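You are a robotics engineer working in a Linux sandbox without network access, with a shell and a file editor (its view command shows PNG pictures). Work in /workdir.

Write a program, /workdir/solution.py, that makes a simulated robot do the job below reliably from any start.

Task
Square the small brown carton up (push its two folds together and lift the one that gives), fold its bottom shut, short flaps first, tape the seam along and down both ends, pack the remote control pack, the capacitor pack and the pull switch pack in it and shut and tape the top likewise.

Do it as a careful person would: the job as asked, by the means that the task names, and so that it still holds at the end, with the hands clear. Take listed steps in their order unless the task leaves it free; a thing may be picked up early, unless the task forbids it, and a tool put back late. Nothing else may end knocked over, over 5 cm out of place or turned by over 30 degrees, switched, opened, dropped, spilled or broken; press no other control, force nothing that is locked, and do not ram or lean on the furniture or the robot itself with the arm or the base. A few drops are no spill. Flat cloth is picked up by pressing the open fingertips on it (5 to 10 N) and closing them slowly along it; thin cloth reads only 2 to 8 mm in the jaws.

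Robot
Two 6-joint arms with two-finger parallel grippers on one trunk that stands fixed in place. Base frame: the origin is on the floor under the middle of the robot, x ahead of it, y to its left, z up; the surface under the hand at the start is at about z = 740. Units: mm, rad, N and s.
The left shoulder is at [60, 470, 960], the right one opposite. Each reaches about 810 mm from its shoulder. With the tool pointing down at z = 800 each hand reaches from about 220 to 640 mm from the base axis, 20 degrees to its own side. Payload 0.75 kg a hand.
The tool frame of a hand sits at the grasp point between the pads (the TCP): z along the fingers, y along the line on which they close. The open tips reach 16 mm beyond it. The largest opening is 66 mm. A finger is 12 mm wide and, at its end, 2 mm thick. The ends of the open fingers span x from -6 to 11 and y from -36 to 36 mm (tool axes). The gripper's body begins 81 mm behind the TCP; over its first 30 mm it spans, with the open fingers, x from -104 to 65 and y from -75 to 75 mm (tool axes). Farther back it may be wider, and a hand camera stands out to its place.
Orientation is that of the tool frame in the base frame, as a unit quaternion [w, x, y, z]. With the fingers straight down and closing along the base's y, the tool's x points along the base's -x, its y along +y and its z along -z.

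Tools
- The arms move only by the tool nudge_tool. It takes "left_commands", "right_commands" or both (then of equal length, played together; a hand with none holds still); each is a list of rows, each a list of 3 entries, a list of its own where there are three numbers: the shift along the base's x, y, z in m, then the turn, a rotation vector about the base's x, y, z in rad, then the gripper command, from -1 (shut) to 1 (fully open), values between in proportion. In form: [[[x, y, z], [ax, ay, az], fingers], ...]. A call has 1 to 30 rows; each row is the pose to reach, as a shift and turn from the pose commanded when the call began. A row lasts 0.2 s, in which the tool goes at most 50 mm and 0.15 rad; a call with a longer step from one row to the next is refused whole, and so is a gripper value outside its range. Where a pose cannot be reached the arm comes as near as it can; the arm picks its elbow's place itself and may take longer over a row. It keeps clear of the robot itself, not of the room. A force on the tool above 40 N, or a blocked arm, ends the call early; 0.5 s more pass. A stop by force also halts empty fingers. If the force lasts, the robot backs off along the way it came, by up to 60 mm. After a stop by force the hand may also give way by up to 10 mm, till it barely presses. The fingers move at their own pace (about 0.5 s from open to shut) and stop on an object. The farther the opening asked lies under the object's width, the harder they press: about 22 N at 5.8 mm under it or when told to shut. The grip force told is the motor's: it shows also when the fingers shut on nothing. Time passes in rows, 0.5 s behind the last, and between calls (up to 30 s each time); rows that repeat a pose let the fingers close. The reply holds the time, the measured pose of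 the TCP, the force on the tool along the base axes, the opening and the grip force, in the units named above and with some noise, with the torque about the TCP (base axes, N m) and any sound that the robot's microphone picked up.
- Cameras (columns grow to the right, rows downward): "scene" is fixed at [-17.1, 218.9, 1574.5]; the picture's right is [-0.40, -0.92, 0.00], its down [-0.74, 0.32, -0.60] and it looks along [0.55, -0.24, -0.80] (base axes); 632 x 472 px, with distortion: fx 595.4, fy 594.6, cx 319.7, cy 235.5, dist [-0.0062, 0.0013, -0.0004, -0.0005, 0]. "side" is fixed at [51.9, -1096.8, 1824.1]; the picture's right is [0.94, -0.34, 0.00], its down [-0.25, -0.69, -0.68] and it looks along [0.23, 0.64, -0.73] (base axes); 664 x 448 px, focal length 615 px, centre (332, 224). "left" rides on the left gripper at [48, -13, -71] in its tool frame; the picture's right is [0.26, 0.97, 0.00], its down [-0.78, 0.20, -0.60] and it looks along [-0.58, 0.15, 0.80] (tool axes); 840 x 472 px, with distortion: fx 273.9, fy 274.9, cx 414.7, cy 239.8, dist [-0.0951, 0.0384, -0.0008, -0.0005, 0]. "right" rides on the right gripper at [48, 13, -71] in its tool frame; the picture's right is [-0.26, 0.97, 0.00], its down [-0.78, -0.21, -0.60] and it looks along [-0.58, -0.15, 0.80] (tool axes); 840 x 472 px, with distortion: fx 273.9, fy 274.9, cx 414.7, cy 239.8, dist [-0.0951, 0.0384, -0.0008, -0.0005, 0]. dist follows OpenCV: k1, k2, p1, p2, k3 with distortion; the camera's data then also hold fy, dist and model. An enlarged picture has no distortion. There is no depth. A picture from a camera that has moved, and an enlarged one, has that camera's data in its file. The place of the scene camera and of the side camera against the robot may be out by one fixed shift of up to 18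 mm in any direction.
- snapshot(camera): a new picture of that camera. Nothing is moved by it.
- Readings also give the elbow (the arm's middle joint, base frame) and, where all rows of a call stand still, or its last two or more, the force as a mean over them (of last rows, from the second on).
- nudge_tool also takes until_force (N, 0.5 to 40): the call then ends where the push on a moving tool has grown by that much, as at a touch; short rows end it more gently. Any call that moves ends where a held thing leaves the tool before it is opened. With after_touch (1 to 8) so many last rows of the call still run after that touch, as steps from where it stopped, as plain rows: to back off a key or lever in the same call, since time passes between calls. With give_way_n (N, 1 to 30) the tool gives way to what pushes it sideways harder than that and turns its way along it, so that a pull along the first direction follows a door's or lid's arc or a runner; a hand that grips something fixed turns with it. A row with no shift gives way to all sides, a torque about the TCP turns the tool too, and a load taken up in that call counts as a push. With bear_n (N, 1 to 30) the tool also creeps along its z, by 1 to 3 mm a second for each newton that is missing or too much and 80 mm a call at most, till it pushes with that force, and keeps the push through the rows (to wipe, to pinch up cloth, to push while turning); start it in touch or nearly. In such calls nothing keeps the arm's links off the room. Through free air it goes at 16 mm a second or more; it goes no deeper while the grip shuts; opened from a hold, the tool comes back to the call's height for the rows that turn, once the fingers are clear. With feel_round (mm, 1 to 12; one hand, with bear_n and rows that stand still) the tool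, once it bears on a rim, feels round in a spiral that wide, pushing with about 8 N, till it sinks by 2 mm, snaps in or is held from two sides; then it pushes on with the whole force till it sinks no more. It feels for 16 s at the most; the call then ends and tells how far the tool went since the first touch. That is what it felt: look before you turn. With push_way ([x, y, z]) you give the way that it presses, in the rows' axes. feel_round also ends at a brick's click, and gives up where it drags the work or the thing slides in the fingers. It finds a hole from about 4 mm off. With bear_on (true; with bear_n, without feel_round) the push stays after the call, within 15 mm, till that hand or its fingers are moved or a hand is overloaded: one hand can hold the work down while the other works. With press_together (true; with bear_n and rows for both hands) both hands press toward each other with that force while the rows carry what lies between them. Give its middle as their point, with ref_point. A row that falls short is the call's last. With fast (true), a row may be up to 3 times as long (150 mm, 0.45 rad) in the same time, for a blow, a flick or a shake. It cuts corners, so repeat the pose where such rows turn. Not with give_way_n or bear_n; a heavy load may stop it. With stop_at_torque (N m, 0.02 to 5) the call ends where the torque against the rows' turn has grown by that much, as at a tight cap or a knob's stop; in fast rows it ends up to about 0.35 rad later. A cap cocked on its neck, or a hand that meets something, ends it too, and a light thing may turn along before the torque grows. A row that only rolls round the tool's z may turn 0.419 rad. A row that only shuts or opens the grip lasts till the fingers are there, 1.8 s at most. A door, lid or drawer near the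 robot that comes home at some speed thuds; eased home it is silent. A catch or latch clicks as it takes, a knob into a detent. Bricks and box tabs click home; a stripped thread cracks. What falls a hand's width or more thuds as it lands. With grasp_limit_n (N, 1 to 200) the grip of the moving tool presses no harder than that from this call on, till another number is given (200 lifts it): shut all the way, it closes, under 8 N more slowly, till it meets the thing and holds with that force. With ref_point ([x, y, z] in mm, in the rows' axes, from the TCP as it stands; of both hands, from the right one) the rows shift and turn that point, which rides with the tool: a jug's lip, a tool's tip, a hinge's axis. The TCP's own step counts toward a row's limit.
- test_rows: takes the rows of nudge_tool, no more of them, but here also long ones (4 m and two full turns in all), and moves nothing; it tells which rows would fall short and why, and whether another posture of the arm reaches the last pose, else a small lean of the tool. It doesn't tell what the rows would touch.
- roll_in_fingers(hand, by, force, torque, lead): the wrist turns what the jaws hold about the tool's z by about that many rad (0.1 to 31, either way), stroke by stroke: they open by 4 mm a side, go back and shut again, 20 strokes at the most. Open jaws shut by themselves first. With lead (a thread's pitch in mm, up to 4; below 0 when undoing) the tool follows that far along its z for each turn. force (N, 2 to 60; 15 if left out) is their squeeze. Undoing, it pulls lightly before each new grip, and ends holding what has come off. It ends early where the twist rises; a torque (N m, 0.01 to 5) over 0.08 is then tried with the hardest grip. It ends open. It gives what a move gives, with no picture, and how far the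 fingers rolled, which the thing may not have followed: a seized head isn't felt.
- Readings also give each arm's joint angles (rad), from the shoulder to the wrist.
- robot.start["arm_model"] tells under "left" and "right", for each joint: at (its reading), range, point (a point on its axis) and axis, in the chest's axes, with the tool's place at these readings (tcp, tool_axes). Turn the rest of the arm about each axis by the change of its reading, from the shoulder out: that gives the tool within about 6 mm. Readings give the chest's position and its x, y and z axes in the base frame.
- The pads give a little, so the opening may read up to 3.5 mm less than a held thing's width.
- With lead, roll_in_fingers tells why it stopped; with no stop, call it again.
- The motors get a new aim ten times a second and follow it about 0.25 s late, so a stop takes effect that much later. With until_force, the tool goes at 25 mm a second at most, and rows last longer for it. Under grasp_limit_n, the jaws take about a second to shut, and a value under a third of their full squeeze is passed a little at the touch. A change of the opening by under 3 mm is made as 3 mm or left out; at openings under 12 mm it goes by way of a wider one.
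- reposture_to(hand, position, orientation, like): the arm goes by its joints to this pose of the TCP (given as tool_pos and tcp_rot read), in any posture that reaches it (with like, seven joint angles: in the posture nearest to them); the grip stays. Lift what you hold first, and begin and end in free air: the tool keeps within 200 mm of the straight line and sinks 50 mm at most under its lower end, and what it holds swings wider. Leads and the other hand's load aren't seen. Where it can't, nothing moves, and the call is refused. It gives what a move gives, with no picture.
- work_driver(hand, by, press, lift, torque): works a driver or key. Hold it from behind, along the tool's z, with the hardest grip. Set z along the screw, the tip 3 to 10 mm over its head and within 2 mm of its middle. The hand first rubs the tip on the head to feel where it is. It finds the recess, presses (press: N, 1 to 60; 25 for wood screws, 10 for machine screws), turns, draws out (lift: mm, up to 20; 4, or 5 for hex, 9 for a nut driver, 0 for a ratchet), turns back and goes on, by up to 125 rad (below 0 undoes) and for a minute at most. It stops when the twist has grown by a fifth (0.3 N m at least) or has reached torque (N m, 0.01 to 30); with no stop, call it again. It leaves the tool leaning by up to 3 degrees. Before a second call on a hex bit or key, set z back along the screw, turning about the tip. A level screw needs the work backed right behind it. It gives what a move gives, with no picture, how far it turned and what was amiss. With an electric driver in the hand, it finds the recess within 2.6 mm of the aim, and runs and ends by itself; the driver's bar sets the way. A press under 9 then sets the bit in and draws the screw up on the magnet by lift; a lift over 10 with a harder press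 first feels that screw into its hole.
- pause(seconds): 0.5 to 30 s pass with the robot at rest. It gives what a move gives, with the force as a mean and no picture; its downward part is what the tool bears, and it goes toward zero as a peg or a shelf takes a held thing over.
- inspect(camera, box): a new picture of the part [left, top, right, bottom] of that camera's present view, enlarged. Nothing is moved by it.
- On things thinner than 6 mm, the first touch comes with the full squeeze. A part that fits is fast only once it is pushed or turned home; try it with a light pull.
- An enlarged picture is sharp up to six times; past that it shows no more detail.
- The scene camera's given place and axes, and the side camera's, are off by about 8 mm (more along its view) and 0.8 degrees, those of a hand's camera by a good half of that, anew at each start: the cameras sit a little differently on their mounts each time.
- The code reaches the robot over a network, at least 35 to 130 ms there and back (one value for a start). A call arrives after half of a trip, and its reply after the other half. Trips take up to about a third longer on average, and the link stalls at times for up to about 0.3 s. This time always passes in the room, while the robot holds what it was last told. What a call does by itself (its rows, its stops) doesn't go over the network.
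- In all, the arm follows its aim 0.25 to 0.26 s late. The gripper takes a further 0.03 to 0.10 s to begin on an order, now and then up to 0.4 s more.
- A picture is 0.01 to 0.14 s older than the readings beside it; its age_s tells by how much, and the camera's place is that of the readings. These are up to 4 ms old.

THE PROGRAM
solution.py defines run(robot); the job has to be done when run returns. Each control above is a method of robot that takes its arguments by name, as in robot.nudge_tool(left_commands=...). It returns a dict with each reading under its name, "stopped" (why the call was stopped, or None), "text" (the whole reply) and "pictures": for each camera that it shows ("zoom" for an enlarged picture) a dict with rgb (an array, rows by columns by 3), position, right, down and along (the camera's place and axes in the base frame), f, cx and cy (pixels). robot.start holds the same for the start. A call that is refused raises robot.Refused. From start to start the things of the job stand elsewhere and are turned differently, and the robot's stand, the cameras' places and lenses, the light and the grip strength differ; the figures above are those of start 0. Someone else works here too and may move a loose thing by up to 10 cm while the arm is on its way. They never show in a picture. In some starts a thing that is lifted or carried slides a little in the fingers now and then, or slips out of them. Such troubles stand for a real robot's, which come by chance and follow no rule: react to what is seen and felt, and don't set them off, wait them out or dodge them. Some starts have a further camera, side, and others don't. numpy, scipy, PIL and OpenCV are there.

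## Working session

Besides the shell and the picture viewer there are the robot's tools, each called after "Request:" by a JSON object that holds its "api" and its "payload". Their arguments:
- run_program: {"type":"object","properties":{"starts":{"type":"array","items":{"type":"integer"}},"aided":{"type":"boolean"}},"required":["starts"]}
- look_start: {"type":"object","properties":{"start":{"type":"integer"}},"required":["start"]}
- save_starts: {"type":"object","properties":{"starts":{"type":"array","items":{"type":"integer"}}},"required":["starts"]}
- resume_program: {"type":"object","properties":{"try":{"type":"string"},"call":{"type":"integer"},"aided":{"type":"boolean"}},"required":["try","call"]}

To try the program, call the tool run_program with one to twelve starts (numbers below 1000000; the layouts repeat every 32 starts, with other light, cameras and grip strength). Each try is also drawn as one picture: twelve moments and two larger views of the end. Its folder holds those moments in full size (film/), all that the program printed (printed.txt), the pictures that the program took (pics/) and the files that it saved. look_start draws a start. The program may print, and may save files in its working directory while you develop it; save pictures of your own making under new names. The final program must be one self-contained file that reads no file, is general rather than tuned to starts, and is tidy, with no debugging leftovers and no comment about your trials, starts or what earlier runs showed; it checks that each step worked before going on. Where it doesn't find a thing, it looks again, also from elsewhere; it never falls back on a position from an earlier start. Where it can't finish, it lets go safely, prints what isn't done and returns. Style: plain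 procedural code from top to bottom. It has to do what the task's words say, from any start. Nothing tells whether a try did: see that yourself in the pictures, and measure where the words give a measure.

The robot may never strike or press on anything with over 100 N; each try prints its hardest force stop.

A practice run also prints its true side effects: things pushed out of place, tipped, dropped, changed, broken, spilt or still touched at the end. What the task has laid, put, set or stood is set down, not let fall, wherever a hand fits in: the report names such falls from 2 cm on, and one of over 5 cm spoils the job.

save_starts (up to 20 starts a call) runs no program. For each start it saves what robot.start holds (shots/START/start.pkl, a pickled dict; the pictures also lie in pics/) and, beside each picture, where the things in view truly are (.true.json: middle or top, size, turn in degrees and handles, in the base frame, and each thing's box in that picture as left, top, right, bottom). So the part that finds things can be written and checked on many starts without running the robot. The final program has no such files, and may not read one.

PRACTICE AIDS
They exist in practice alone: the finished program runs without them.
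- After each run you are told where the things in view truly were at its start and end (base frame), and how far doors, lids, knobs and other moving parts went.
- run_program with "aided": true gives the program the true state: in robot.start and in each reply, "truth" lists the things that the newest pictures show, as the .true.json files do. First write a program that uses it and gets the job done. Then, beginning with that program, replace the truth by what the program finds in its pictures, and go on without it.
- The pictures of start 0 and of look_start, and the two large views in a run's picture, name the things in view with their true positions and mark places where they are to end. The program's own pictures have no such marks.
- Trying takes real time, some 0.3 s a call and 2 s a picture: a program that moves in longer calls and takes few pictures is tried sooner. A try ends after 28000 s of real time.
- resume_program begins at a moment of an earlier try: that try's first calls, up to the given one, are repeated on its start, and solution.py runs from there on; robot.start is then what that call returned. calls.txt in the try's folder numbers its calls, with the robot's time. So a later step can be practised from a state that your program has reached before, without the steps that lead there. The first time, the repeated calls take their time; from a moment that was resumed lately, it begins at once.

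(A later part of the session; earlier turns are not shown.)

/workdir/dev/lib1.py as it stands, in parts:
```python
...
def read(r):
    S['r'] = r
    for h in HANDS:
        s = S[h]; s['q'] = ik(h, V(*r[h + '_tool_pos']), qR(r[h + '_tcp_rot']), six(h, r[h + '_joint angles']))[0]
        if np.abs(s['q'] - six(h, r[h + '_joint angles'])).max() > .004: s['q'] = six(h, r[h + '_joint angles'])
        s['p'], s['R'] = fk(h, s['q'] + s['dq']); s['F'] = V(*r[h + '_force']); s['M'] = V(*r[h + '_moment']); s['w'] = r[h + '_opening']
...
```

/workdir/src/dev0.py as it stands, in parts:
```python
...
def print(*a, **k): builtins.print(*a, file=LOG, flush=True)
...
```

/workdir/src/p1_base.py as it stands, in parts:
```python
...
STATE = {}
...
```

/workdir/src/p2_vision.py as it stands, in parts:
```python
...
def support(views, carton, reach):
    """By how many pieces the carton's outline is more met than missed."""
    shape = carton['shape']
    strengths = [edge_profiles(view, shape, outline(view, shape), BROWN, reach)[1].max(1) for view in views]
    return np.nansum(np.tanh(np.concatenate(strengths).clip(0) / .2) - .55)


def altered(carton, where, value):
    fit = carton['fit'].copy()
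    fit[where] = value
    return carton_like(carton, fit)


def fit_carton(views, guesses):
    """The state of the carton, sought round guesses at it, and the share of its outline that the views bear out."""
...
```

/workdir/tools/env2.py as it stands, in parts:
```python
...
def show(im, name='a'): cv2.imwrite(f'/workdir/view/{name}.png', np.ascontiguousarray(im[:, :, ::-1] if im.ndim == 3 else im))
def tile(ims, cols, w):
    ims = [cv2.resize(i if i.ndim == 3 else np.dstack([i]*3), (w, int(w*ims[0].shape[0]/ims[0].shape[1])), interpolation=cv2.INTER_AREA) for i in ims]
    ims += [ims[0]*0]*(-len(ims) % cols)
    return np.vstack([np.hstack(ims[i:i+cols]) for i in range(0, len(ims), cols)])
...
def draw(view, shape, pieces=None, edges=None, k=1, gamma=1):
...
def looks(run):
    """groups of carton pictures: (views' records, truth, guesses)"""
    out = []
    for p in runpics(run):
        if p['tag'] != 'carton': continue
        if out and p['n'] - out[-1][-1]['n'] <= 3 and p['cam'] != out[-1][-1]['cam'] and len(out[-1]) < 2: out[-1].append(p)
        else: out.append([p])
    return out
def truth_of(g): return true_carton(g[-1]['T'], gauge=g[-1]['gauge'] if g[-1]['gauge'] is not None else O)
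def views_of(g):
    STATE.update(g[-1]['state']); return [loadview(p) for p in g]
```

```bash
cd /workdir; cat src/p3_steps.py
```

```text
# ---------------------------------------------------------------- looking

# Where a camera goes to see the flat carton: x, y toward its own side, z, its picture's up, wrist flipped.
CALIBRATION_POSES = [(362, 227, 1062, 158, False), (238, 22, 1117, 177, False), (279, -38, 1111, 12, False),
                     (490, 187, 1107, -39, False), (350, 210, 960, 100, False), (426, 190, 1023, 71, True),
                     (297, 50, 1057, 8, True), (330, 300, 1110, 90, False)]
BENCH = V(380, 20, TABLE)


def aim_camera(h, eye, target, up, above=18):
    """The tool pose that puts the hand's camera at `eye` with the target above its axis, clear of the fingers."""
    position, axes = ARM[h]['mount']
    R = frame(target - eye, -up) @ turn(X, -above) @ axes.T
    return eye - R @ position, R


def look_from(h, eye, target, up, flipped=False):
    swing(h, *aim_camera(h, eye, target, up), grip=1, flipped=flipped)
    return snapshot(h)


def park(h):
    swing(h, *aim_camera(h, V(330, SIDE[h] * 360, 1110), BENCH, Z), grip=1)


def survey():
    """Calibrates on the flat carton and finds it, the gun, the packs and the table's edge; False if it can't."""
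    for h in HANDS:
        park(h)
    views = []
    for h in HANDS:
        for x, y, z, up, flipped in CALIBRATION_POSES:
            try:
                views.append(look_from(h, V(x, SIDE[h] * y, z), BENCH, heading(-SIDE[h] * up), flipped))
            except STATE['troubles']:
                continue
        park(h)
    place = V(*BENCH[:2], 90)
    place = calibrate_from(views, place + search(views[:2] + views[-2:], flat_carton(place), BENCH, BROWN, 200, 45, 14))
    if place is None:
        return False
    STATE.update(carton=carton_at(*place, 2), guesses=[], edge=table_edge(views[::3]), things={})
    for name in (GUN, *PACKS):
        guess, span, swing_by = ((400, 350, 0), 200, 60) if name == GUN else ((550, -150, 90), 280, 90)
        near = [view for view in views if (view['name'] == 'left') == (name == GUN)]
        STATE['things'][name] = fit_thing(name, near, guess, span, swing_by)
        if STATE['things'][name] is None:
            find_thing(name, guess, span)
    return True


def find_thing(name, guess, span):
    """Looks for a pack or the gun on the table, from one place after another."""
    target, views = V(*guess[:2], TABLE + 20), []
    h = 'left' if name == GUN else 'right'
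    for back, aside, up in ((110, 40, -X), (60, 120, Z), (170, 100, -X), (190, -20, Z)):
        eye = V(np.clip(target[0] - back, 290, 480), target[1] + SIDE[h] * aside, 1100)
        eye[1] = SIDE[h] * max(SIDE[h] * eye[1], 120)
        views.append(look_from(h, eye, target, up))
        place = fit_thing(name, views[-2:], guess, span, 180 if name == GUN else 90) if len(views) > 1 else None
        if place is not None:
            STATE['things'][name] = place
            return place
    raise RuntimeError('the %s is not to be seen' % name)


def expect(*cartons):
    """Notes states that the carton may be in after what is about to be done, the likeliest first."""
    STATE['guesses'] = [*cartons, *STATE['guesses'], STATE['carton']][:4]


def see_carton(hands=HANDS):
    """The carton's state; it is looked at anew if it has been touched since the last look."""
    if not STATE['guesses']:
        return STATE['carton']
    views, target = [], STATE['guesses'][0]['middle']
    for eye in (V(330, 300, 1120), V(250, 200, 1180), V(470, 260, 1130)):
        views = views[-2:] + [look_from(h, eye * (1, SIDE[h], 1), target, Z) for h in hands]
        carton, met = fit_carton(views, STATE['guesses'])
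        if met > .55:
            STATE.update(carton=carton, guesses=[])
            return carton
    raise RuntimeError('the carton is not to be made out')


# ---------------------------------------------------------------- choosing places

def hand_points(p, R, grip=1, push=None):
    opening = 33 * (grip + 1)
    body = [middle + grid(*[np.linspace(-1, 1, 6)] * 3) * half for middle, half in HAND_PARTS]
    return p + np.vstack(finger_points(1, opening) + finger_points(-1, opening) + body) @ R.T


def clearance(points, shapes):
    middles, axes, halves = (np.concatenate(part) for part in zip(*shapes))
    outside = np.abs(np.einsum('pnj,njk->pnk', points[:, None] - middles, axes)) - halves
    return (norm(outside.clip(0), axis=2) + outside.max(2).clip(None, 0)).min(initial=100)


def obstacles(but=None):
    return [thing_at(name, place, GUN_BULK) for name, place in STATE['things'].items() if name != but]


def turning_place():
    """Where the carton, flat or being turned over, and the hands on it keep clear of all else."""
    lying = carton_at(0, 0, 90)
    flat = carton_at(0, OPENING_SHIFT, 90, 2)
    poses = fold_tips(flat, 2, 0, 0)
    for tipped, roll, out, up in ((0, 0, 0, 20), (0, 90, 30, 25), (-45, 45, 30, 25), (-90, 0, 30, 25)):
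        poses += clamp(lying, tipped, roll, out, up, gap=20)
    footprint = flat['middle'] + grid(np.linspace(-127, 127, 9), np.linspace(-185, 185, 13), [0])
    points = np.vstack([hand_points(*pose) for pose in poses] + [footprint])
    points, others = points[points[:, 2] < TABLE + 80], obstacles()
    return max(grid(np.arange(max(325, STATE['edge'] + 90), 391, 5), np.arange(-90, 41, 10), [0]),
               key=lambda p: min(clearance(points + p, others), 18) - norm(p - V(355, 0, 0)) / 10)[:2]


def taping_place():
    """Where the carton, its seam slanting from the left arm to the right, leaves room to take the gun."""
    hand = np.vstack([hand_points(*gun_grasp(STATE['things'][GUN], up)) for up in (0, 40, 80)])

    def merit(place):
        return min(clearance(hand, [carton_at(*place, standing=True, other_end=0)['shape']]), 18) + place[1] / 4
    return max((V(max(322 + y / 2, STATE['edge'] + 95), y, 42) for y in range(-15, 26, 5)), key=merit)


def is_at(carton, place, within=15, turned=6):
    return norm(carton['fit'][:2] - place[:2]) < within and abs(carton['yaw'] - place[2]) < turned


def approach(poses, flipped=False):
    """Brings both hands, one after the other, to their poses in free air."""
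    for h, pose in zip(HANDS, poses):
        swing(h, *drawn_in(h, *pose[:2]), pose[2], flipped)


def withdraw(up, outward=0):
    both([(*drawn_in(h, ARM[h]['aim_p'] + V(0, SIDE[h] * outward, up), ARM[h]['aim_R']), None, O) for h in HANDS])


# ---------------------------------------------------------------- squaring up

FRONT_CORNER = V(-1.6, 0, 16.2)    # of the shut fingers' end, when the tool leans
OPENING_SHIFT = 80                 # how far to the right the carton's middle goes as it is opened


def slide_flat(carton, place):
    """Slides the flat carton to (x, y, yaw) under two fingertips."""
    def tips(x, up, push):
        out = [heading(x[2]) * SIDE[h] for h in HANDS]
        return [(V(*x[:2], TABLE + 10 + up) + d * 120 - lean(-d, 10) @ TIP, lean(-d, 10), -1, push) for d in out]
    start = carton['fit'][:3]
    pull = np.r_[place[:2] - start[:2], 0] / max(norm(place[:2] - start[:2]) / 3.5, 5)
    approach(tips(start, 80, O))
    both(tips(start, 12, O), step=20)
    settle(*HANDS)
    expect(carton_at(*place, 2))
    both(tips(start, 0, O), tips(start, 0, -Z * 9), step=5, dwell=1)
    both(*[tips(start + (place - start) * u, 0, pull - Z * 9) for u in np.linspace(0, 1, 6)], step=10, dwell=1)
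    both(tips(place, 0, -Z * 5), tips(place, 5, O), tips(place, 60, O), step=12)


def fold_tips(carton, square, tipped, squeeze, lift=0):
    """Fingertips at the carton's two folds, once it is opened to `square` and tipped up about its right foot."""
    def travel(angle):
        return WIDE * (1 - cosd(angle) - np.interp(angle, (32, 85), (.152, 0))) * (angle > 32)
    u, wall = -carton['along'], square - tipped
    foot = V(*carton['fit'][:2], TABLE) + u * (LONG - WIDE * cosd(carton['square'])) / 2
    foot = foot + u * (travel(wall) - travel(carton['square']))
    low_fold = foot + LONG * (Z * sind(tipped) - u * cosd(tipped))
    high_fold = foot + WIDE * (u * cosd(wall) + Z * sind(wall))
    diagonal, skin = unit(high_fold - low_fold), u * BOARD * sind(wall)
    by = np.interp(square, (48, 85, 135), (21, 51, 56))
    left = low_fold - skin + Z * (lift + 9.6 * sind(by) + np.interp(square, (20, 45), (-1.5, 3)))
    left_push = squeeze * diagonal * (1, 1, tipped > 0) - Z * np.interp(square, (6, 32), (7, 0)) * (lift == 0)
    right = high_fold + skin + Z * (lift - min(square / 4, 10 + tipped / 5, 14))
    RL, RR = lean(u, by), lean(-u, np.interp(square, (10, 60, 85, 110, 140), (11, 4, 4, 12, 30)))
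    return [(left - RL @ FRONT_CORNER, RL, -1, left_push), (right - RR @ FRONT_CORNER, RR, -1, -squeeze * diagonal)]


def open_carton(carton, attempt):
    """Pushes the folds together, lifts the one that gives and bends the walls past square, so that they stay."""
    def apart(poses, left, right):
        return [(p + carton['along'] * by, *rest) for (p, *rest), by in zip(poses, (left, -right))]

    def fold_gap(key):
        return norm(np.subtract(*[ARM[h][key + 'p'] + ARM[h][key + 'R'] @ FRONT_CORNER for h in HANDS]))
    start = carton['square']
    approach(apart(fold_tips(carton, start, 0, 0, 70), 10, 12))
    both(apart(fold_tips(carton, start, 0, 0, 10), 7, 10), step=20)
    settle(*HANDS)
    opened = carton['fit'][:2] - carton['along'][:2] * OPENING_SHIFT
    expect(carton_at(*opened, carton['yaw'], 84), carton_at(*opened, carton['yaw'], 50), altered(carton, 3, 18))
    both(apart(fold_tips(carton, start, 0, 0), 7, 10), step=4, dwell=1)
    carton = carton_at(*(carton['middle'] + carton['along'] * 7)[:2], carton['yaw'], start)
    squeezes = (2, 6, 12, 20, 32, 45, 58, 72, 85), np.array((22, 22, 21, 17, 14, 11, 9, 8, 7))
    first = np.interp(start, *squeezes) * (1 + .15 * attempt)
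    go('right', apart(fold_tips(carton, start, 0, 4), 0, -4)[1], step=5)
    both(*[fold_tips(carton, start, 0, first * share) for share in (.3, .6, .85, 1)], step=4, dwell=1)
    for angles in ((6, 12, 20, 32), (45, 58), (72, 85)):
        way = [fold_tips(carton, a, 0, min(first, np.interp(a, *squeezes) + 3 * attempt * (a < 25)))
               for a in angles if a > start]
        if way:
            both(*way, step=7, dwell=1)
            if start < 30 and angles[0] < 60 and abs(fold_gap('') - fold_gap('aim_')) > 16:
                raise RuntimeError('the fold did not give')
    both(*[fold_tips(carton, 85 + tipped, tipped, 6) for tipped in (0, 10, 20, 30, 40, 51)], step=12)
    wait(10)
    both(*[fold_tips(carton, 95 + .8 * tipped, tipped, tipped / 10) for tipped in (50, 40, 30, 20, 10, 0)], step=12)
    both(apart(fold_tips(carton, 95, 0, 0, 10), 40, 45), apart(fold_tips(carton, 95, 0, 0, 120), 60, 70), step=20)


# ---------------------------------------------------------------- turning and moving the carton

def clamp(carton, tipped, roll, out, up, squeeze=0, gap=0, lift=0):
    """Both hands on the short walls, with the carton's near end tipped up by that much from lying.

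    The fingertips are `out` and `up` from the walls' middles, as the carton lies.
    """
    away, along, upward = (rz(carton['yaw'] - 90) @ ry(tipped)).T
    height = 78 * cosd(tipped) + (127 if tipped > 0 else -54) * sind(tipped) + lift
    back = rz(carton['yaw'] - 90) @ ry(roll) @ Z
    poses = []
    for h in HANDS:
        inward = -SIDE[h] * along
        R = turn(np.cross(Z, inward), 6) @ frame(inward, np.cross(back, inward))
        tip = V(*carton['fit'][:2], TABLE + height) - inward * (113.3 + gap) + away * out + upward * up
        poses.append((tip - R @ TIP, R, .2, inward * squeeze))
    return poses


def quarter_turn(carton, start, end, roll, out, up, result):
    """Rolls the carton, held by its short walls, over one edge."""
    def hands(tipped, *more):
        return clamp(carton, tipped, roll + tipped - start, out, up, *more)
    approach(hands(start, 0, 30, 120), flipped=True)
    both(hands(start, 0, 20), spin=.14)
    settle(*HANDS)
    expect(result)
    both(hands(start), hands(start, 8), step=6, dwell=1)
    both(hands(start, 8, 0, 12), step=6)
    both(*[hands(tipped, 8, 0, 12) for tipped in np.linspace(start, end, 9)], step=15, spin=.1)
    both(hands(end, 8), hands(end), hands(end, 0, 20, 5), step=6)
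    both(hands(end, 0, 50, 130))


def shove(carton, place):
    """Moves the standing carton to (x, y, yaw) between the open fingers, at two of its corners."""
    def cage(x, up, gap):
        t, poses = heading(x[2]), []
        for h in HANDS:
            out = SIDE[h] * unit(t + np.cross(Z, t))
            corner = V(*x[:2], carton['middle'][2] + 19 + up) + SIDE[h] * (t * 113.3 + np.cross(Z, t) * 78.3)
            poses.append((corner - out * (27 - gap) - lean(-out, 20) @ TIP, lean(-out, 20), 1, O))
        return poses
    start = carton['fit'][:3]
    end = place + V(0, 0, np.clip(place[2] - start[2], -5, 5))
    approach(cage(start, 85, 15))
    settle(*HANDS)
    expect(altered(carton, slice(3), place))
    both(cage(start, 0, 15), *[cage(start + (end - start) * u, 0, 0) for u in np.linspace(0, 1, 7)], step=12, dwell=1)
    both(cage(place, 0, 15), cage(place, 85, 15), step=20)


def drag(carton, place):
    """Moves the standing carton to (x, y, yaw) by its two short flaps."""
    def pinch(x, up, grip):
        t, poses = heading(x[2]), []
        for h in HANDS:
            out, angle = SIDE[h] * t, carton['flaps'][2 + SIDE[h]]
            R = turn(t, -25 if h == 'left' else -10) @ frame(out * sind(angle) - Z * cosd(angle), t)
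            hinge = V(*x[:2], carton['middle'][2] + 47.5) + out * 111.7
            poses.append((hinge + 42 * (Z * cosd(angle) - out * sind(angle)) + Z * up, R, grip))
        return poses
    start = carton['fit'][:3]
    approach(pinch(start, 100, .3))
    both(pinch(start, 60, .3))
    settle(*HANDS)
    expect(altered(carton, slice(3), place))
    both(pinch(start, 0, .3), step=15)
    both(pinch(start, 0, -1), dwell=1, grasp_limit_n=200)
    both(*[pinch(start + (place - start) * u, 1, -1) for u in np.linspace(0, 1, 7)], step=10, spin=.06, dwell=1)
    both(pinch(place, 1, .3), dwell=1)
    both(pinch(place, 60, .3))
    withdraw(50)


# ---------------------------------------------------------------- flaps

def flap_point(carton, h, long, angle, radius, off):
    """A point `off` outside a flap on that hand's side, `radius` from its hinge, and the flap's outward normal."""
    out = SIDE[h] * carton['across' if long else 'along']
    hinge = carton['middle'] + (out * 76.6 + Z * 50.5 if long else out * 110 + Z * 47.5)
    normal = Z * sind(angle) + out * cosd(angle)
    return hinge + radius * (Z * cosd(angle) - out * sind(angle)) + off * normal, normal


def fold_short_flaps(carton, attempt):
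    """Folds both short flaps well past shut and holds them, so that they spring back no farther than shut."""
    def tips(angle, radius, off, push):
        poses = []
        for h in HANDS:
            point, normal = flap_point(carton, h, False, max(angle, carton['flaps'][2 + SIDE[h]] - 4), radius, 3 + off)
            R = lean(-SIDE[h] * carton['along'], 15, -90)
            point, R = point - R[:, 0] * 12, turn(np.cross(R[:, 0], Z), -7) @ R
            poses.append((point - R @ TIP, R, -1, -push * normal))
        return poses

    def radius(angle):
        return np.interp(max(angle, carton['fit'][SHORT_FLAPS].max()), (10, 30, 60, 100), (58, 55, 48, 42))
    before = tips(-20, radius(0), 22, 0)
    approach([(p + Z * 70, *rest) for p, *rest in before])
    both(before)
    settle(*HANDS)
    expect(altered(carton, SHORT_FLAPS, 84))
    both(*[tips(a, radius(a), 0, push) for a, push in ((0, 0), (5, 2), (10, 4), (20, 4), (30, 4), (45, 4))], step=3.5)
    both(*[tips(a, radius(a), 0, 4) for a in (60, 80, 100, 120, 135, 146)], step=7)
    wait(14 + 8 * attempt)
    both(*[tips(a, 42, 0, 0) for a in np.linspace(146, 60, 5)], tips(60, 45, 30, 0), step=15)
    withdraw(85)


def spread_long_flaps(carton):
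    """Bends both long flaps out and down, so that a hand gets into the carton."""
    def tips(angle, radius=52, off=0, push=0):
        poses = []
        for h in HANDS:
            point, normal = flap_point(carton, h, True, min(angle, carton['flaps'][1 + SIDE[h]]), radius, -4 - off)
            R = lean(-SIDE[h] * carton['along'], 35)
            poses.append((point - R @ TIP, R, -1, push * normal))
        return poses
    before = tips(20, off=14)
    approach([(p + Z * 75, *rest) for p, *rest in before])
    settle(*HANDS)
    expect(altered(carton, LONG_FLAPS, -77))
    both(before, step=15)
    both(*[tips(-a, push=min(7, a / 8)) for a in range(0, 121, 15)], step=8)
    wait(6)
    both(*[tips(-a, off=off) for a, off in ((100, 0), (80, 5), (60, 10), (40, 20))], step=15)
    withdraw(70, 40)


def holding_pose(carton, up=0, press=0, back=0, opening=66, roll=0):
    """The right hand with a fingertip on each long flap, near the far end."""
    d = rz(52) @ carton['along']
    R = turn(d, roll) @ lean(d, 40, 180)
    tip = carton['middle'] + carton['along'] * 80 - carton['across'] * 21 + Z * (55.5 + up)
    return tip - R @ V(0, opening / 2, 16), R, opening / 33 - 1, -Z * press - carton['along'] * back


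def fold_long_flaps(carton):
    """Folds both long flaps shut; the right hand takes both over and stays, holding them down."""
    def tips(angle, off=0, push=0):
        poses = []
        for h in HANDS:
            now = max(angle, carton['flaps'][1 + SIDE[h]])
            more, face = np.interp(now, (-45, 0), (14, 0)), max(now, -35)
            point, normal = flap_point(carton, h, True, face, 55, off + 4 - SIDE[h])
            point += flap_point(carton, h, True, now, 76, 3)[0] - flap_point(carton, h, True, face, 76, 3)[0]
            R = (lean(rz(-135) @ carton['along'], 42 + more) if h == 'left' else
                 lean(rz(52) @ carton['along'], 40 + more, 180))
            poses.append((point + carton['along'] * 80 - R @ TIP, R, -1, -push * normal))
        return poses
    start = carton['fit'][LONG_FLAPS].min()
    before = tips(start, 25)
    approach([(p + Z * 70, *rest) for p, *rest in before])
    both(before)
    settle(*HANDS)
    expect(altered(carton, slice(4, 8), 90), altered(carton, LONG_FLAPS, 45))
    schedule = (-65, 3), (-50, 4), (-35, 4), (-20, 5), (0, 5), (5, 6), (15, 9), (30, 9), (45, 8), (60, 8), (75, 9), (90, 11)
    both(tips(start), *[tips(a, 0, push) for a, push in schedule if a > start], step=5.5)
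    go('right', *[holding_pose(carton, 2, 9, 0, opening, 12) for opening in np.linspace(0, 66, 12)])
    go('right', holding_pose(carton, 0, 20), spin=.05, dwell=1)
    away = ARM['left']['aim_p'] + carton['across'] * 60 + carton['along'] * 30 + Z * 110
    go('left', tips(90, 10)[0], (away,), step=20)
```

```bash
cd /workdir; cat src/p4_tape.py src/p5_job.py
```

```text
# ---------------------------------------------------------------- the tape gun

ROLLER = V(139.5, -47.5, 0)    # in the gun's axes
GUN_WEIGHT = 3.4


def gun_in_hand(swung, grasp):
    """The gun's middle and axes in the tool's axes, hanging by that angle from a grasp point on its handle."""
    axes = np.array([[cosd(swung), 0, sind(swung)], [0, -1, 0], [sind(swung), 0, -cosd(swung)]]).T
    return -axes @ grasp, axes


def carry_gun(middle, axes):
    STATE['gun'] = middle, axes
    ARM['left'].update(push_at=middle + axes @ ROLLER, load=GUN_WEIGHT, load_at=middle + axes @ V(25, 0, -5))


def gun_pose(roller, way, forward_by):
    """The left hand's pose with the roller at a point, the nose down and the handle leaning along `way`."""
    middle, axes = STATE['gun']
    nose, axle = -Z * cosd(forward_by) - way * sind(forward_by), np.cross(Z, way)
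    gun = np.column_stack([nose, np.cross(axle, nose), axle])
    R = gun @ axes.T
    return roller - gun @ ROLLER - R @ middle, R


def gun_grasp(place, up=0):
    nose = heading(place[2])
    side = np.cross(Z, nose)
    return V(*place[:2], TABLE + 23 + up) - nose * 43 - side * 16.5, frame(-Z, -side)


def see_gun_in_hand():
    snapshot('left')
    carry_gun(*gun_in_hand(47, V(-46, -18, -11)))


def take_gun():
    """Takes the gun by its handle, lightly at first, so that it swings nose down against the hand."""
    for attempt in range(4):
        place = find_thing(GUN, STATE['things'][GUN], 130)
        swing('left', *gun_grasp(place, 150), .6)
        go('left', gun_grasp(place, 70))
        settle('left')
        seen = fit_thing(GUN, [snapshot('left')], place, 20, 0)
        if seen is None or norm(seen - place) > 8:
            shift('left', Z * 150)
            continue
        go('left', gun_grasp(seen), step=12)
        settle('left')
        set_grip('left', -1, 2, grasp_limit_n=13)
        if not 12 < ARM['left']['opening'] < 29:
            set_grip('left', .6)
            shift('left', Z * 200)
            continue
        STATE.setdefault('gun_home', seen)
        STATE['gun'] = gun_in_hand(0, V(-42, -16.5, -7))
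        shift('left', Z * 135, step=12)
        set_grip('left', -1, 3, grasp_limit_n=200)
        shift('left', Z * 100, step=20)
        see_gun_in_hand()
        go('left', gun_pose(V(400, 330, 900), Y, 0), by_joints=True)
        return
    raise RuntimeError('the tape gun could not be taken')


def put_gun_back():
    """Sets the gun's nose on the table where it lay and lowers the handle about it."""
    def handle(angle, up=0):
        return nose_tip + Z * up + turn(np.cross(Z, nose), angle) @ (Z * 21 - nose * 195), R
    place = STATE['gun_home']
    nose, R = heading(place[2]), gun_grasp(place)[1]
    nose_tip = gun_grasp(place, -22)[0] + nose * 190
    go('left', (*gun_pose(V(400, 330, 930), Y, 0), None, O), by_joints=True)
    go('left', handle(45, 60), by_joints=True)
    go('left', handle(45, 10), step=12)
    ARM['left'].update(push_at=O, load=1.5)
    go('left', handle(45), handle(39), handle(29), step=8, grasp_limit_n=13)
    ARM['left'].update(load=0)
    go('left', handle(20), handle(10), handle(0), step=8, dwell=1)
    set_grip('left', .5, 2, grasp_limit_n=200)
    del STATE['gun']
    STATE['things'][GUN] = place
    shift('left', Z * 150)


def pressing_pose(carton, along, across, up, press=0, turned=30, by=25):
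    """The open right hand over the carton's top."""
    R = lean(rz(turned) @ carton['along'], by, 180)
    return carton['middle'] + carton['along'] * along + carton['across'] * across + Z * (57 + up) - R @ TIP, R, 1, -Z * press


def run_tape(carton, held):
    """Rolls the tape up the near end, along the seam and down the far end, and cuts it there.

    `held` is the carton as it stood when the right hand took over its flaps.
    """
    def roller(along, up, forward_by, push=0, press=0):
        return (*gun_pose(c + t * along + Z * up, t, forward_by), None, t * push - Z * press)

    def roll(*stations, **options):
        go('left', *[roller(*station) for station in stations], **{'step': 8, **options})
    c, t, k = carton['middle'], carton['along'], carton['across']
    go('left', gun_pose(V(260, 230, 980), heading(50), 0), gun_pose(V(*(c - t * 160 + k * 130)[:2], 950), t, 0),
       roller(-150, 75, 0), roller(-145, 14, 0))
    settle('left')
    expect(carton, altered(carton, LONG_FLAPS, 50))
    STATE['heard'] = ''
    for push in (6, 7.5, 9):
        both(*[(roller(*station), holding_pose(held, 0, 20, back)) for station, back in
               (((-128, 14, 0), 0), ((-127, 14, 0, push), push - 1))], step=8, dwell=1)
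        both(*[(roller(-127, up, 0, push + 1), holding_pose(held, 0, 20, push - 1)) for up in (35, 55)], step=8, dwell=2)
        if 'rip' in STATE['heard']:
            break
        both(*[(roller(-140, up, 0), holding_pose(held, 0, 20)) for up in (50, 14)], step=12)
    else:
        raise RuntimeError('the tape did not stick')
    both((roller(-127, 70, 0, 5), holding_pose(held, 0, 20, 3)), (roller(-125, 82, 0, 3), holding_pose(held, 0, 20)), step=8)
    roll((-108, 80, 3, 1), (-104, 68, 5, 1, 5), (-80, 66, 8, 2, 7))
    go('right', holding_pose(held, 25), pressing_pose(carton, 80, -120, 90, 0, 25, 42), step=15)
    roll((-40, 66, 12, 2, 6), (0, 66, 15, 2, 6), (40, 66, 20, 2, 6), (75, 66, 30, 2, 6))
    go('right', pressing_pose(carton, 60, -140, 90, 0, 25, 42), pressing_pose(carton, -70, -120, 60, 0, 30, 30),
       *[pressing_pose(carton, -80, -20, up, press) for up, press in ((25, 0), (0, 0), (0, 20))], step=20)
    roll((100, 65, 44, 2, 5), (113, 65, 52, 2, 4), (122, 61, 54, 0, 4), (126, 50, 54, -4, 3), (126, 35, 54, -6, 2),
         (126, 18, 54, -6))
    torn = 'snap' in STATE['heard']
    for forward_by in (44, 38, 32, 26):
        if 'snap' not in STATE['heard']:
            roll((126, 18, forward_by, -5), dwell=1)
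    roll((160, 30, 30), (170, 80, 30), step=15)
    go('right', pressing_pose(carton, -80, -20, 0), pressing_pose(carton, -80, -20, 25), step=12)
    withdraw(60, 50)
    if torn:
        raise RuntimeError('the tape tore before the far end')


# ---------------------------------------------------------------- packing

# For each pack: its place in the carton (along, across) and how hard it may be gripped.
PACKING = {'remote control pack': (25, -32, 14), 'capacitor pack': (60, 33, 11), 'pull switch pack': (-37, 33, 11)}


def pack_grasp(name, place, h, by, outward, skew, off):
    """A grasp across a pack, `off` from its middle, the hand leaning `by` along it and `outward` across it."""
    toward = heading(place[2] % 180)
    askew = rz(SIDE[h] * skew) @ toward
    R = turn(askew, -outward) @ lean(-SIDE[h] * askew, by)
    height = max(PACKS[name][2] - 24, 9 + 33 * sind(outward) * cosd(by))
    return V(*place[:2], TABLE + height) + SIDE[h] * toward * off - R @ TIP, R


def pack_release(name, carton, h, off):
    along, across, _ = PACKING[name]
    t = -SIDE[h] * carton['along']
    R = turn(carton['along'], 12 * np.sign(across)) @ lean(t, 22)
    return carton['middle'] + t * (along - off - 6) + carton['across'] * across, R


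def best_grasp(name, carton):
    """The merit and the figures of the grasp on a pack that is best within reach and clear of all else."""
    others, options = obstacles(name) + [carton['shape']], []
    offs = {'remote control pack': (10, 22, 34), 'capacitor pack': (12,), 'pull switch pack': (-20,)}[name]
    for h in HANDS if name == 'remote control pack' else ('right',):
        for by, outward, skew, off in grid((22, 30, 37), (0, 7, 13), (0, 12), offs):
            p, R = pack_grasp(name, STATE['things'][name], h, by, outward, skew, off)
            reach = max(wrist_reach(h, *pose) for pose in ((p, R), (p + Z * 60, R), pack_release(name, carton, h, off)))
            options.append((12 - max(0, reach - 572) / 2 - (by + 2 * outward + skew + off - offs[0] - 22) / 10,
                            h, by, outward, skew, off))
    best = (-np.inf,)
    for merit, *grasp in sorted(options, reverse=True):
        if merit > best[0]:
            p, R = pack_grasp(name, STATE['things'][name], *grasp)
            room = min(clearance(hand_points(p + Z * up, R), others) for up in (0, 30, 60, 90))
            best = max(best, (merit - max(0, 12 - room), *grasp))
    return best


def packing_place(name, carton):
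    """Where the carton, its long flaps spread, leaves most room to take a pack; where it stands, if that will do."""
    def merit(place):
        spread = carton_at(*place, 90, (-77, 0, -77, 0), *carton['kind'])
        return best_grasp(name, spread)[0] - 2 * (not is_at(carton, place)) - norm(place[:2] - (335, 10)) / 60
    xs = [max(x, STATE['edge'] + 70) for x in (300, 330)]
    return max([*grid(xs, np.arange(-50, 71, 30), [90]), V(*carton['fit'][:2], 90)], key=merit)


def pack(name, carton):
    """Takes a pack from the table and sets it into the carton."""
    place = STATE['things'][name]
    for _ in range(3):
        _, h, *grasp = best_grasp(name, carton)
        p, R = pack_grasp(name, place, h, *grasp)
        above = drawn_in(h, p + Z * 190 - R[:, 2] * 40, R)
        swing(h, *above, 1)
        go(h, drawn_in(h, p + Z * 80 - R[:, 2] * 15, R))
        settle(h)
        seen = fit_thing(name, [snapshot(h)], place, 20, 10)
        if seen is not None and norm(seen - place) < 12:
            break
        go(h, above)
        park(h)
        place = find_thing(name, place, 130)
    else:
        raise RuntimeError('the %s is not where it was seen' % name)
    p, R = pack_grasp(name, seen, h, *grasp)
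    go(h, (p + Z * 40 - R[:, 2] * 8, R))
    settle(h)
    go(h, (p,), step=12)
    settle(h)
    set_grip(h, -1, 2, grasp_limit_n=PACKING[name][2])
    if ARM[h]['opening'] < PACKS[name][1] - 10:
        raise RuntimeError('the fingers missed the ' + name)
    q, Q = pack_release(name, carton, h, grasp[3])
    shift(h, Z * 60, step=12)
    go(h, drawn_in(h, V(p[0] - 30, p[1] + SIDE[h] * 10, 965), R), drawn_in(h, q + Z * 185, Q), (q + Z * 70,), step=22)
    settle(h)
    expect(carton)
    go(h, (q,), step=10)
    set_grip(h, (PACKS[name][1] + 7) / 33 - 1, 2)
    del STATE['things'][name]
    go(h, (q + Z * 70,), drawn_in(h, q + Z * 165, Q), step=20)

# ---------------------------------------------------------------- the job

def back_off():
    """After a trouble: lets go of the carton, puts the gun back and takes both hands up and away."""
    for h in HANDS:
        hold_still(h)
    for h in HANDS:
        if h == 'right' or 'gun' not in STATE:
            if ARM[h]['opening'] > 1 or ARM[h]['p'][2] > TABLE + 100:
                set_grip(h, min(1, (ARM[h]['opening'] + 20) / 33 - 1))
        rise = np.clip(1060 - ARM[h]['p'][2], 0, 220)
        p, R = ARM[h]['aim_p'], ARM[h]['aim_R']
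        go(h, drawn_in(h, p - R[:, 2] * 25, R), drawn_in(h, p + V(0, SIDE[h] * 40, rise), R), step=15)
    if 'gun' in STATE:
        put_gun_back()


def work_till(done, act, what, tries=4):
    """Acts on the carton, looking at it after each attempt, till `done` holds for it."""
    for attempt in range(tries):
        carton = see_carton()
        if done(carton):
            return
        try:
            act(carton, attempt)
        except STATE['troubles'] as trouble:
            print('While trying to %s: %s' % (what, trouble))
            expect()
            back_off()
    if not done(see_carton()):
        raise RuntimeError('could not ' + what)


def bring_to(place, means, within=15, turned=6):
    work_till(lambda carton: is_at(carton, place, within, turned), lambda carton, attempt: means(carton, place),
              'move the carton')


def square_up():
    place = V(*turning_place(), 90)
    bring_to(place + V(0, OPENING_SHIFT, 0), slide_flat, 12, 5)
    work_till(lambda carton: abs(carton['square'] - 90) < 12, open_carton, 'square the carton up', 6)


def stand_on_end():
    def tip_up(carton, attempt):
        quarter_turn(carton, 0, 90, 0, 0, 20, carton_at(*carton['fit'][:4], standing=True))
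    work_till(lambda carton: carton['kind'][0], tip_up, 'stand the carton on end')


def shut_and_tape():
    def tape(carton, attempt):
        fold_long_flaps(carton)
        shut = see_carton(['left'])
        take_gun()
        run_tape(shut, carton)
        put_gun_back()
    bring_to(taping_place(), drag)
    work_till(lambda carton: carton['fit'][SHORT_FLAPS].min() > 77, fold_short_flaps, 'fold the short flaps')
    work_till(lambda carton: carton['flaps'].min() > 80, tape, 'tape the seam', 3)


def turn_over():
    def tip_over(carton, attempt):
        x, y, yaw, square = carton['fit'][:4]
        if carton['kind'][0]:
            quarter_turn(carton, 90, 0, 90, 0, 20, carton_at(x, y, yaw, square, (90,) * 4))
        else:
            quarter_turn(carton, 0, -90, 90, 30, 25, carton_at(x, y, yaw, 180 - square, standing=True, other_end=90))
    bring_to(V(*turning_place(), 90), shove, 15, 7)
    work_till(lambda carton: carton['kind'] == (True, 90), tip_over, 'turn the carton over', 6)


def pack_all():
    def spread(carton, attempt):
        place = V(362, np.clip(carton['fit'][1], -40, 40), 90)
        if is_at(carton, place, 12):
            spread_long_flaps(carton)
        else:
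            drag(carton, place)

    def pack_it(carton, attempt):
        place = packing_place(name, carton)
        if is_at(carton, place):
            pack(name, carton)
        else:
            drag(carton, place)
    work_till(lambda carton: carton['fit'][LONG_FLAPS].max() < -62, spread, 'spread the long flaps', 6)
    for name in PACKS:
        work_till(lambda carton: name not in STATE['things'], pack_it, 'pack the ' + name, 7)


JOB = [('square the carton up', square_up), ('stand it on end', stand_on_end), ('shut and tape its bottom', shut_and_tape),
       ('turn it over', turn_over), ('pack the three packs', pack_all), ('shut and tape its top', shut_and_tape)]


def run(robot):
    begin(robot)
    STATE['troubles'] = RuntimeError, robot.Refused
    for h in HANDS:
        view_of(h, robot.start['pictures'][h])
    left_to_do = list(JOB)
    try:
        if not any(survey() for _ in range(3)):
            raise RuntimeError('the flat carton is not to be seen')
        while left_to_do:
            left_to_do[0][1]()
            del left_to_do[0]
    except STATE['troubles'] as trouble:
        print('Stopped: %s. Not done: %s.' % (trouble, ', '.join(what for what, _ in left_to_do)))
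        back_off()
    for h in HANDS:
        park(h)
```

```bash
cd /workdir; cat src/dev0.py src/dev1.py src/x3.py tools/b.sh tools/evalc.py tools/env2.py tools/logs.sh
```

```text
# ---- dev hooks (not in the final program)
import builtins, pickle, time, copy
LOG = open('log.txt', 'w')
def print(*a, **k): builtins.print(*a, file=LOG, flush=True)
DEV = dict(n=0, T={}, seen=[], pics=[], clock=0, t0=time.time())
def _short(n): return n.replace('small brown carton', 'c').replace(' flap', '')
def _truth(r):
    if 'truth' in r:
        for t in r['truth']: DEV['T'][_short(t['name'])] = t
        DEV['seen'] = [_short(t['name']) for t in r['truth']]
    if 'clock' in r: DEV['clock'] = r['clock']
_call = call
def call(name, **k):
    r = _call(name, **k); DEV['n'] += 1; _truth(r)
    if r.get('stopped'): print('   STOP', DEV['n'], str(r['stopped'])[:100])
    for l in r['text'].split('\n'):
        if l.startswith('heard') and l.replace('rip', '').replace('snap', '').strip(', ') != 'heard:': print('   ', DEV['n'], l)
    if name in ('snapshot', 'inspect'):
        pic = next(iter(r['pictures'].values()))
        DEV['pics'].append(dict(n=DEV['n'], cam=k['camera'], meta={a: b for a, b in pic.items() if a != 'rgb'}, arms=copy.deepcopy(ARM), T=dict(DEV['T']), seen=DEV['seen'], tag=DEV.get('tag'), step=DEV.get('step'), gauge=DEV.get('gauge'), state=copy.deepcopy({a: b for a, b in STATE.items() if a not in ('robot', 'views', 'troubles')})))
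    return r
def dump(): pickle.dump(DEV['pics'], open('pics.pkl', 'wb'))
def mark(name):
    pickle.dump((ARM, {k: v for k, v in STATE.items() if k != 'robot'}, {k: v for k, v in DEV.items() if k != 'pics'}), open(name + '.pkl', 'wb')); dump()
    print('MARK', name, 'call', DEV['n'], 't', round(DEV['clock']), 'real', round(time.time() - DEV['t0']))
def resume(robot, f):
    a, s, d = pickle.load(open('/workdir/runs/' + f, 'rb'))
    for h in HANDS: ARM[h].update(a[h])
    STATE.update(s, robot=robot); DEV.update(d, t0=time.time())
    if 'left_tool_pos' in robot.start: take_readings(robot.start)
def f0(v): return np.round(np.asarray(v, float)).astype(int).tolist()
def f1(v): return np.round(np.asarray(v, float), 1).tolist()
# ---- dev: truth logs, marks at each step, truth as a fallback for vision
def _c(n): return V(*DEV['T'][n]['centre'])
def true_carton(T=None, seen=None, gauge=None):
    T = T or DEV['T']; c = lambda n: V(*T[n]['centre'])
    try: a, b, f, k = c('c left wall'), c('c right wall'), c('c'), c('c back wall')
    except KeyError: return None
    mid = (a + b + f + k) / 4; t = a - b; t *= np.sign(t[1] + .3*t[0]); yaw = np.degrees(np.arctan2(t[1], t[0])); v = k - f
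    w = V(*T['c left wall']['axis']); standing = abs(w[2]) > .7
    if standing: sq = (np.degrees(np.arctan2(v[1], v[0])) - yaw) % 180
    else: sq = np.degrees(np.arctan2(abs(v[2]), -np.sign(v[2]) * v @ unit(t)))
    if not standing and abs(v[2]) < 20: sq = T['c left wall']['now']
    up = Z if standing else -np.cross(unit(t), Z); ends = {}
    for e in ('top', 'bottom'):
        fl = {n: T[n] for n in T if n.startswith('c ') and n.endswith(e)}
        ends[bool((np.mean([V(*x['pivot']) for x in fl.values()], 0) - mid) @ up > 0)] = fl
    if len(ends) < 2: return None
    other = np.mean([x['now'] for x in ends[False].values()])
    m = carton_at(*mid[:2], yaw, sq, (0,)*4, standing, 90 if other > 45 else 0); hinge = m['shape'][0][0::3]
    flaps = [0]*4
    for n, x in ends[True].items(): flaps[norm(hinge - c({'left': 'c left wall', 'right': 'c right wall', 'front': 'c', 'back': 'c back wall'}[n.split()[1]]), axis=1).argmin()] = x['now']
    g = DEV.get('gauge', O) if gauge is None else gauge
    out = carton_like(m, np.r_[mid[:2] + g[:2], yaw + g[2], sq, flaps]); out['dz'] = mid[2] - m['middle'][2]; out['other'] = [round(x['now']) for x in ends[False].values()]
    return out
def true_thing(name):
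    t = DEV['T'].get('red tape gun' if name == GUN else name)
    return None if t is None else V(*t['centre'][:2], t['yaw']) + DEV.get('gauge', O)
def true_gun():
    t = DEV['T']['red tape gun']; s = ARM['left']; c = V(*t['centre']); d = V(*t['handles'][0]) - c
    R0 = s['R'] @ gun_in_hand(40, O)[1]
    def res(w):
        R = rotvec(w) @ R0
        return np.r_[R @ V(-93.6, -16.5, 0) - d, 2*(np.degrees(np.arccos(np.clip(R[2, 2], -1, 1))) - t['tilt']), 80*np.cross(R[:, 0], heading(t['yaw']))[2], .5*w]
    R = rotvec(least_squares(res, V(.01, .01, .01)).x) @ R0
    return s['R'].T @ (c + DEV.get('gauge', O) * (1, 1, 0) - s['p']), s['R'].T @ R
def gun_words(m, g): return 'beta %.0f pry %.1f lean %.1f tcp %s roller %s' % (np.degrees(np.arctan2(g[2, 0], -g[2, 2])), np.degrees(np.arcsin(g[1, 0])), np.degrees(np.arcsin(g[1, 2])), f1(-g.T @ m), f0(m + g @ ROLLER))
_survey = survey
def survey():
    ok = _survey()
    if ok and DEV['T']:
        t = true_carton(gauge=O) or STATE['carton']; DEV['gauge'] = STATE['carton']['fit'][:3] - t['fit'][:3]
        print('survey', f0(STATE['carton']['fit'][:3]), 'gauge', f1(DEV['gauge']), 'edge', STATE['edge'], *[f0(wrap(p - true_thing(n), 180)) for n, p in STATE['things'].items() if true_thing(n) is not None])
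    return ok
_see_carton, _fit_carton = see_carton, fit_carton
TRUST = True
def fit_carton(views, guess):
    if TRUST and DEV['T']: return true_carton() or guess, 1
    return _fit_carton(views, guess)
def see_carton(hands=HANDS):
    new = bool(STATE['guesses']); DEV['tag'] = 'carton'; c = _see_carton(hands); DEV['tag'] = None
    if new:
        t = true_carton() if DEV['T'] else None
        print('    carton', f0(c['fit']), *['%s' % x for x in c['kind']], *(['| off', f0(c['fit'] - t['fit']), 'dz', round(t['dz']), t['other']] if t else []))
    return c
_see_gun = see_gun_in_hand
def see_gun_in_hand():
    DEV['tag'] = 'gun'; _see_gun(); DEV['tag'] = None
    print('    gun  ', gun_words(*STATE['gun']))
    if 'red tape gun' in DEV['seen']:
        print('    true ', gun_words(*true_gun()))
        if TRUST: carry_gun(*true_gun())
TRACE = open('trace.txt', 'w'); _call1 = call
def call(name, **k):
    import sys
    r = _call1(name, **k); f = sys._getframe(1); where = ''
    while f and not where:
        if f.f_code.co_name == DEV.get('step'): where = '%s+%d' % (f.f_code.co_name[:12], f.f_lineno - f.f_code.co_firstlineno)
        f = f.f_back
    if where and name != 'snapshot':
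        t = true_carton() if DEV['T'] else None; s = '%d %d %s' % (DEV['n'], DEV['clock'], where)
        for h in HANDS:
            if h + '_commands' in k or k.get('hand') == h or name == 'pause': s += ' %s%s F%s w%.0f' % (h[0], f0(ARM[h]['p']), f0(ARM[h]['force']), ARM[h]['opening'])
        if t: s += ' c%s z%d' % (f0(t['fit']), round(t['middle'][2] + t['dz']))
        if 'gun' in STATE and 'red tape gun' in DEV['seen'] and t:
            m, g = true_gun(); s += ' rol%s b%.0f' % (f0((ARM['left']['p'] + ARM['left']['R'] @ (m + g @ ROLLER) - t['middle']) @ rz(t['yaw'])), np.degrees(np.arctan2(g[2, 0], -g[2, 2])))
        s += ' '.join(l[6:] for l in r['text'].split('\n') if l.startswith('heard'))
        builtins.print(s.replace(', ', ' '), file=TRACE, flush=True)
    return r
def _wrap(name):
    f = globals()[name]
    def g(*a, **k):
        DEV['k'] = DEV.get('k', 0) + 1; n = '%02d' % DEV['k']
        pickle.dump((ARM, {k: v for k, v in STATE.items() if k not in ('robot', 'troubles')}, {k: v for k, v in DEV.items() if k != 'pics'}), open(n + '.pkl', 'wb'))
        print(n, name, 'call', DEV['n'], 't', round(DEV['clock']), *[f0(x) if isinstance(x, np.ndarray) else x for x in a if isinstance(x, (np.ndarray, str, int))])
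        DEV['step'] = name
        try: return f(*a, **k)
        finally: dump()
    globals()[name] = g
for _n in 'slide_flat open_carton quarter_turn shove drag fold_short_flaps spread_long_flaps fold_long_flaps take_gun run_tape put_gun_back pack back_off'.split(): _wrap(_n)
_run = run
def run_from(robot, f, first, last=6, before=None):
    resume(robot, f); STATE['troubles'] = RuntimeError, robot.Refused; DEV['k'] -= 1
    try:
        if before: before()
        for what, step in JOB[first:last]: step()
    except STATE['troubles'] as e: print('Stopped:', e); back_off()
    for h in HANDS: park(h)
def run(robot):
    import traceback
    try: main(robot)
    except Exception: print(traceback.format_exc())
    print('END call', DEV['n'], 't', round(DEV['clock']), 'real', round(time.time() - DEV['t0'])); dump()
def main(robot): _run(robot)
def main(robot): run_from(robot, '067_start25/02.pkl', 0, 3)
#!/bin/bash
# b.sh files... : dev build = src/p*.py + dev0 + files
cd /workdir; cat src/p[0-9]_*.py src/dev0.py "$@" > solution.py; python3 -m py_compile solution.py && echo ok
"""evalc.py runs... : fit_carton on the recorded looks against truth"""
exec(open('/workdir/tools/env2.py').read()); import time, collections
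verbose = '-v' in sys.argv; E = collections.defaultdict(list); t0 = time.time(); n = 0
for run in [os.path.basename(r) for a in sys.argv[1:] if a[0] != '-' for r in sorted(glob.glob('runs/' + a + '*'))]:
    steps = collections.Counter()
    for g in looks(run):
        t = truth_of(g); steps[g[0]['step']] += 1
        if t is None or g[-1]['gauge'] is None or steps[g[0]['step']] > 3: continue
        views = views_of(g); c, met = fit_carton(views, STATE['guesses'] if '-old' not in sys.argv else STATE['guesses'][-1:] if STATE['guesses'][-1]['kind'] == t['kind'] and abs(STATE['guesses'][-1]['square'] - t['square']) < 20 else STATE['guesses']); e = c['fit'] - t['fit']; n += 1
        bad = c['kind'] != t['kind'] or np.any(np.abs(e) > V(6, 6, 3, 5, 9, 9, 9, 9)) or met < .6
        E[g[0]['step']].append(np.r_[e, met])
        if bad or verbose: print(run, g[0]['n'], g[0]['step'], t['fit'].round().astype(int), t['kind'] if c['kind'] != t['kind'] else '', 'err', e.round().astype(int), 'met %.2f' % met, flush=True)
for k, e in E.items(): e = np.array(e); print(k.ljust(18), len(e), 'med', np.median(e, 0).round(1)[:8], 'max', np.abs(e).max(0).round()[:8].astype(int), 'met %.2f..%.2f' % (e[:, 8].min(), np.median(e[:, 8])))
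print('%.1f s each' % ((time.time() - t0) / n))
import os, sys, pickle, glob, json
os.chdir('/workdir')
for _f in sorted(glob.glob('/workdir/src/p[0-9]_*.py')): exec(compile(open(_f).read(), _f, 'exec'))
np.set_printoptions(precision=2, suppress=True, linewidth=200)
def short(n): return n.replace('small brown carton', 'c').replace(' flap', '')
def shot(s):
    d = pickle.load(open(f'/workdir/shots/{s}/start.pkl', 'rb')); T = {}
    for f in glob.glob(f'/workdir/shots/{s}/pics/*.true.json'):
        for t in json.load(open(f))['things']: T[short(t['name'])] = t
    return d, T
def show(im, name='a'): cv2.imwrite(f'/workdir/view/{name}.png', np.ascontiguousarray(im[:, :, ::-1] if im.ndim == 3 else im))
def tile(ims, cols, w):
    ims = [cv2.resize(i if i.ndim == 3 else np.dstack([i]*3), (w, int(w*ims[0].shape[0]/ims[0].shape[1])), interpolation=cv2.INTER_AREA) for i in ims]
    ims += [ims[0]*0]*(-len(ims) % cols)
    return np.vstack([np.hstack(ims[i:i+cols]) for i in range(0, len(ims), cols)])
class Fake:
    def __init__(s, d): s.start = d
def setarms(d):
    STATE.clear(); STATE.update(heard='')
    for arm in ARM.values():
        arm.clear(); arm.update(offset=np.zeros(6), holds=[], grip=1.0, push_at=O, load=0.0, load_at=O)
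    take_readings(d)
    for h in HANDS: set_aim(h, ARM[h]['read'])
def draw(view, shape, pieces=None, edges=None, k=1, gamma=1):
    im = (255*(view['rgb']/255.)**gamma).astype(np.uint8); im[view['hidden']] = im[view['hidden']]//2 + np.uint8([0,0,70])
    im = cv2.resize(im, None, fx=k, fy=k, interpolation=cv2.INTER_CUBIC)
    if shape is not None:
        if pieces is None: pieces = outline(view, shape)
        a, b, n = piece_pixels(view, shape, pieces); q = lambda p: tuple(int(v) for v in np.clip((p*k+(k-1)/2)*16, -1e5, 1e5))
        for s, e, o in zip(a, b, pieces[2]): cv2.line(im, q(s), q(s*.3+e*.7), (0,0,255) if o else (0,200,0), 1, cv2.LINE_AA, 4)
        if edges:
            for p in edges['pixel']: cv2.circle(im, q(p), 24, (255,0,255), -1, cv2.LINE_AA, 4)
    return im
def runpics(run):
    P = pickle.load(open(f'/workdir/runs/{run}/pics.pkl', 'rb')); F = [f for f in sorted(glob.glob(f'/workdir/runs/{run}/pics/*.png'), key=lambda f: int(os.path.basename(f).split('_')[0])) if not os.path.basename(f).startswith('000_')]
    for p, f in zip(P, F): p['file'] = f
    return P
def loadview(p, keep=()):
    for h in HANDS:
        k = {a: ARM[h][a] for a in keep if a in ARM[h]}; ARM[h].update(p['arms'][h]); ARM[h].update(k)
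        ARM[h]['p'], ARM[h]['R'] = tool(h, ARM[h]['read'] + ARM[h]['offset'])
    return view_of(p['cam'], dict(p['meta'], rgb=cv2.imread(p['file'])[:, :, ::-1].copy()))
def flat_truth(T):
    if 'c left wall' in T and 'c right wall' in T:
        a, b = V(*T['c left wall']['centre']), V(*T['c right wall']['centre'])
        return V(*((a+b)/2)[:2], np.degrees(np.arctan2(*(a-b)[1::-1])))
    y = T['c inside']['yaw']; return V(*(V(*T['c left wall']['centre']) + heading(y)*110)[:2], y+180)
DEV = {}
_d = open('/workdir/src/dev1.py').read(); exec(_d[:_d.index('_survey = survey')])
def looks(run):
    """groups of carton pictures: (views' records, truth, guesses)"""
    out = []
    for p in runpics(run):
        if p['tag'] != 'carton': continue
        if out and p['n'] - out[-1][-1]['n'] <= 3 and p['cam'] != out[-1][-1]['cam'] and len(out[-1]) < 2: out[-1].append(p)
        else: out.append([p])
    return out
def truth_of(g): return true_carton(g[-1]['T'], gauge=g[-1]['gauge'] if g[-1]['gauge'] is not None else O)
def views_of(g):
    STATE.update(g[-1]['state']); return [loadview(p) for p in g]
#!/bin/bash
# logs.sh [run] [tail lines]: logs of all starts of a run
cd /workdir; N=${1:-$(ls runs | sort -n | tail -1 | cut -d_ -f1)}
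for R in runs/${N}_*; do echo "== $R"; cat $R/log.txt $R/printed.txt 2>/dev/null | tail -${2:-200} | cut -c1-${W:-170}; done
```

```bash
cd /workdir; cat > /tmp/t1.py <<'E'
exec(open('/workdir/tools/env2.py').read())
ims=[]
for run in ('069_start23','069_start11','069_start26'):
  for g in looks(run):
    if g[0]['step'] not in ('spread_long_flaps',): continue
    t=truth_of(g); views=views_of(g); c,met=fit_carton(views,STATE['guesses'])
    print(run,g[0]['n'],t['fit'].round(),(c['fit']-t['fit']).round())
    c=altered(c,4,t['fit'][4])
    print(np.array([support(views,altered(c,4,a),2.5) for a in range(-90,91,10)]).round())
    if len(ims)<4: ims+=[draw(v,c['shape'])[40:400,150:690] for v in views]
    break
show(tile(ims,2,540))
E
python3 /tmp/t1.py
```

```text
069_start11 239 [353.   7.  97.  90. -79.  -0. -77.   0.] [ 0. -1. -0.  0.  7. -2.  5. -0.]
[21. 25. 27. 26. 24. 22. 21. 18. 19. 19. 24. 25. 22. 23. 21. 21. 22. 21. 21.]
069_start26 257 [295.  12.  92.  90. -56.  -0. -54.   0.] [-2. -0. -1.  1. 63. -1.  3. -1.]
[30. 33. 34. 35. 37. 35. 31. 30. 31. 35. 42. 35. 35. 34. 34. 34. 35. 33. 34.]
```

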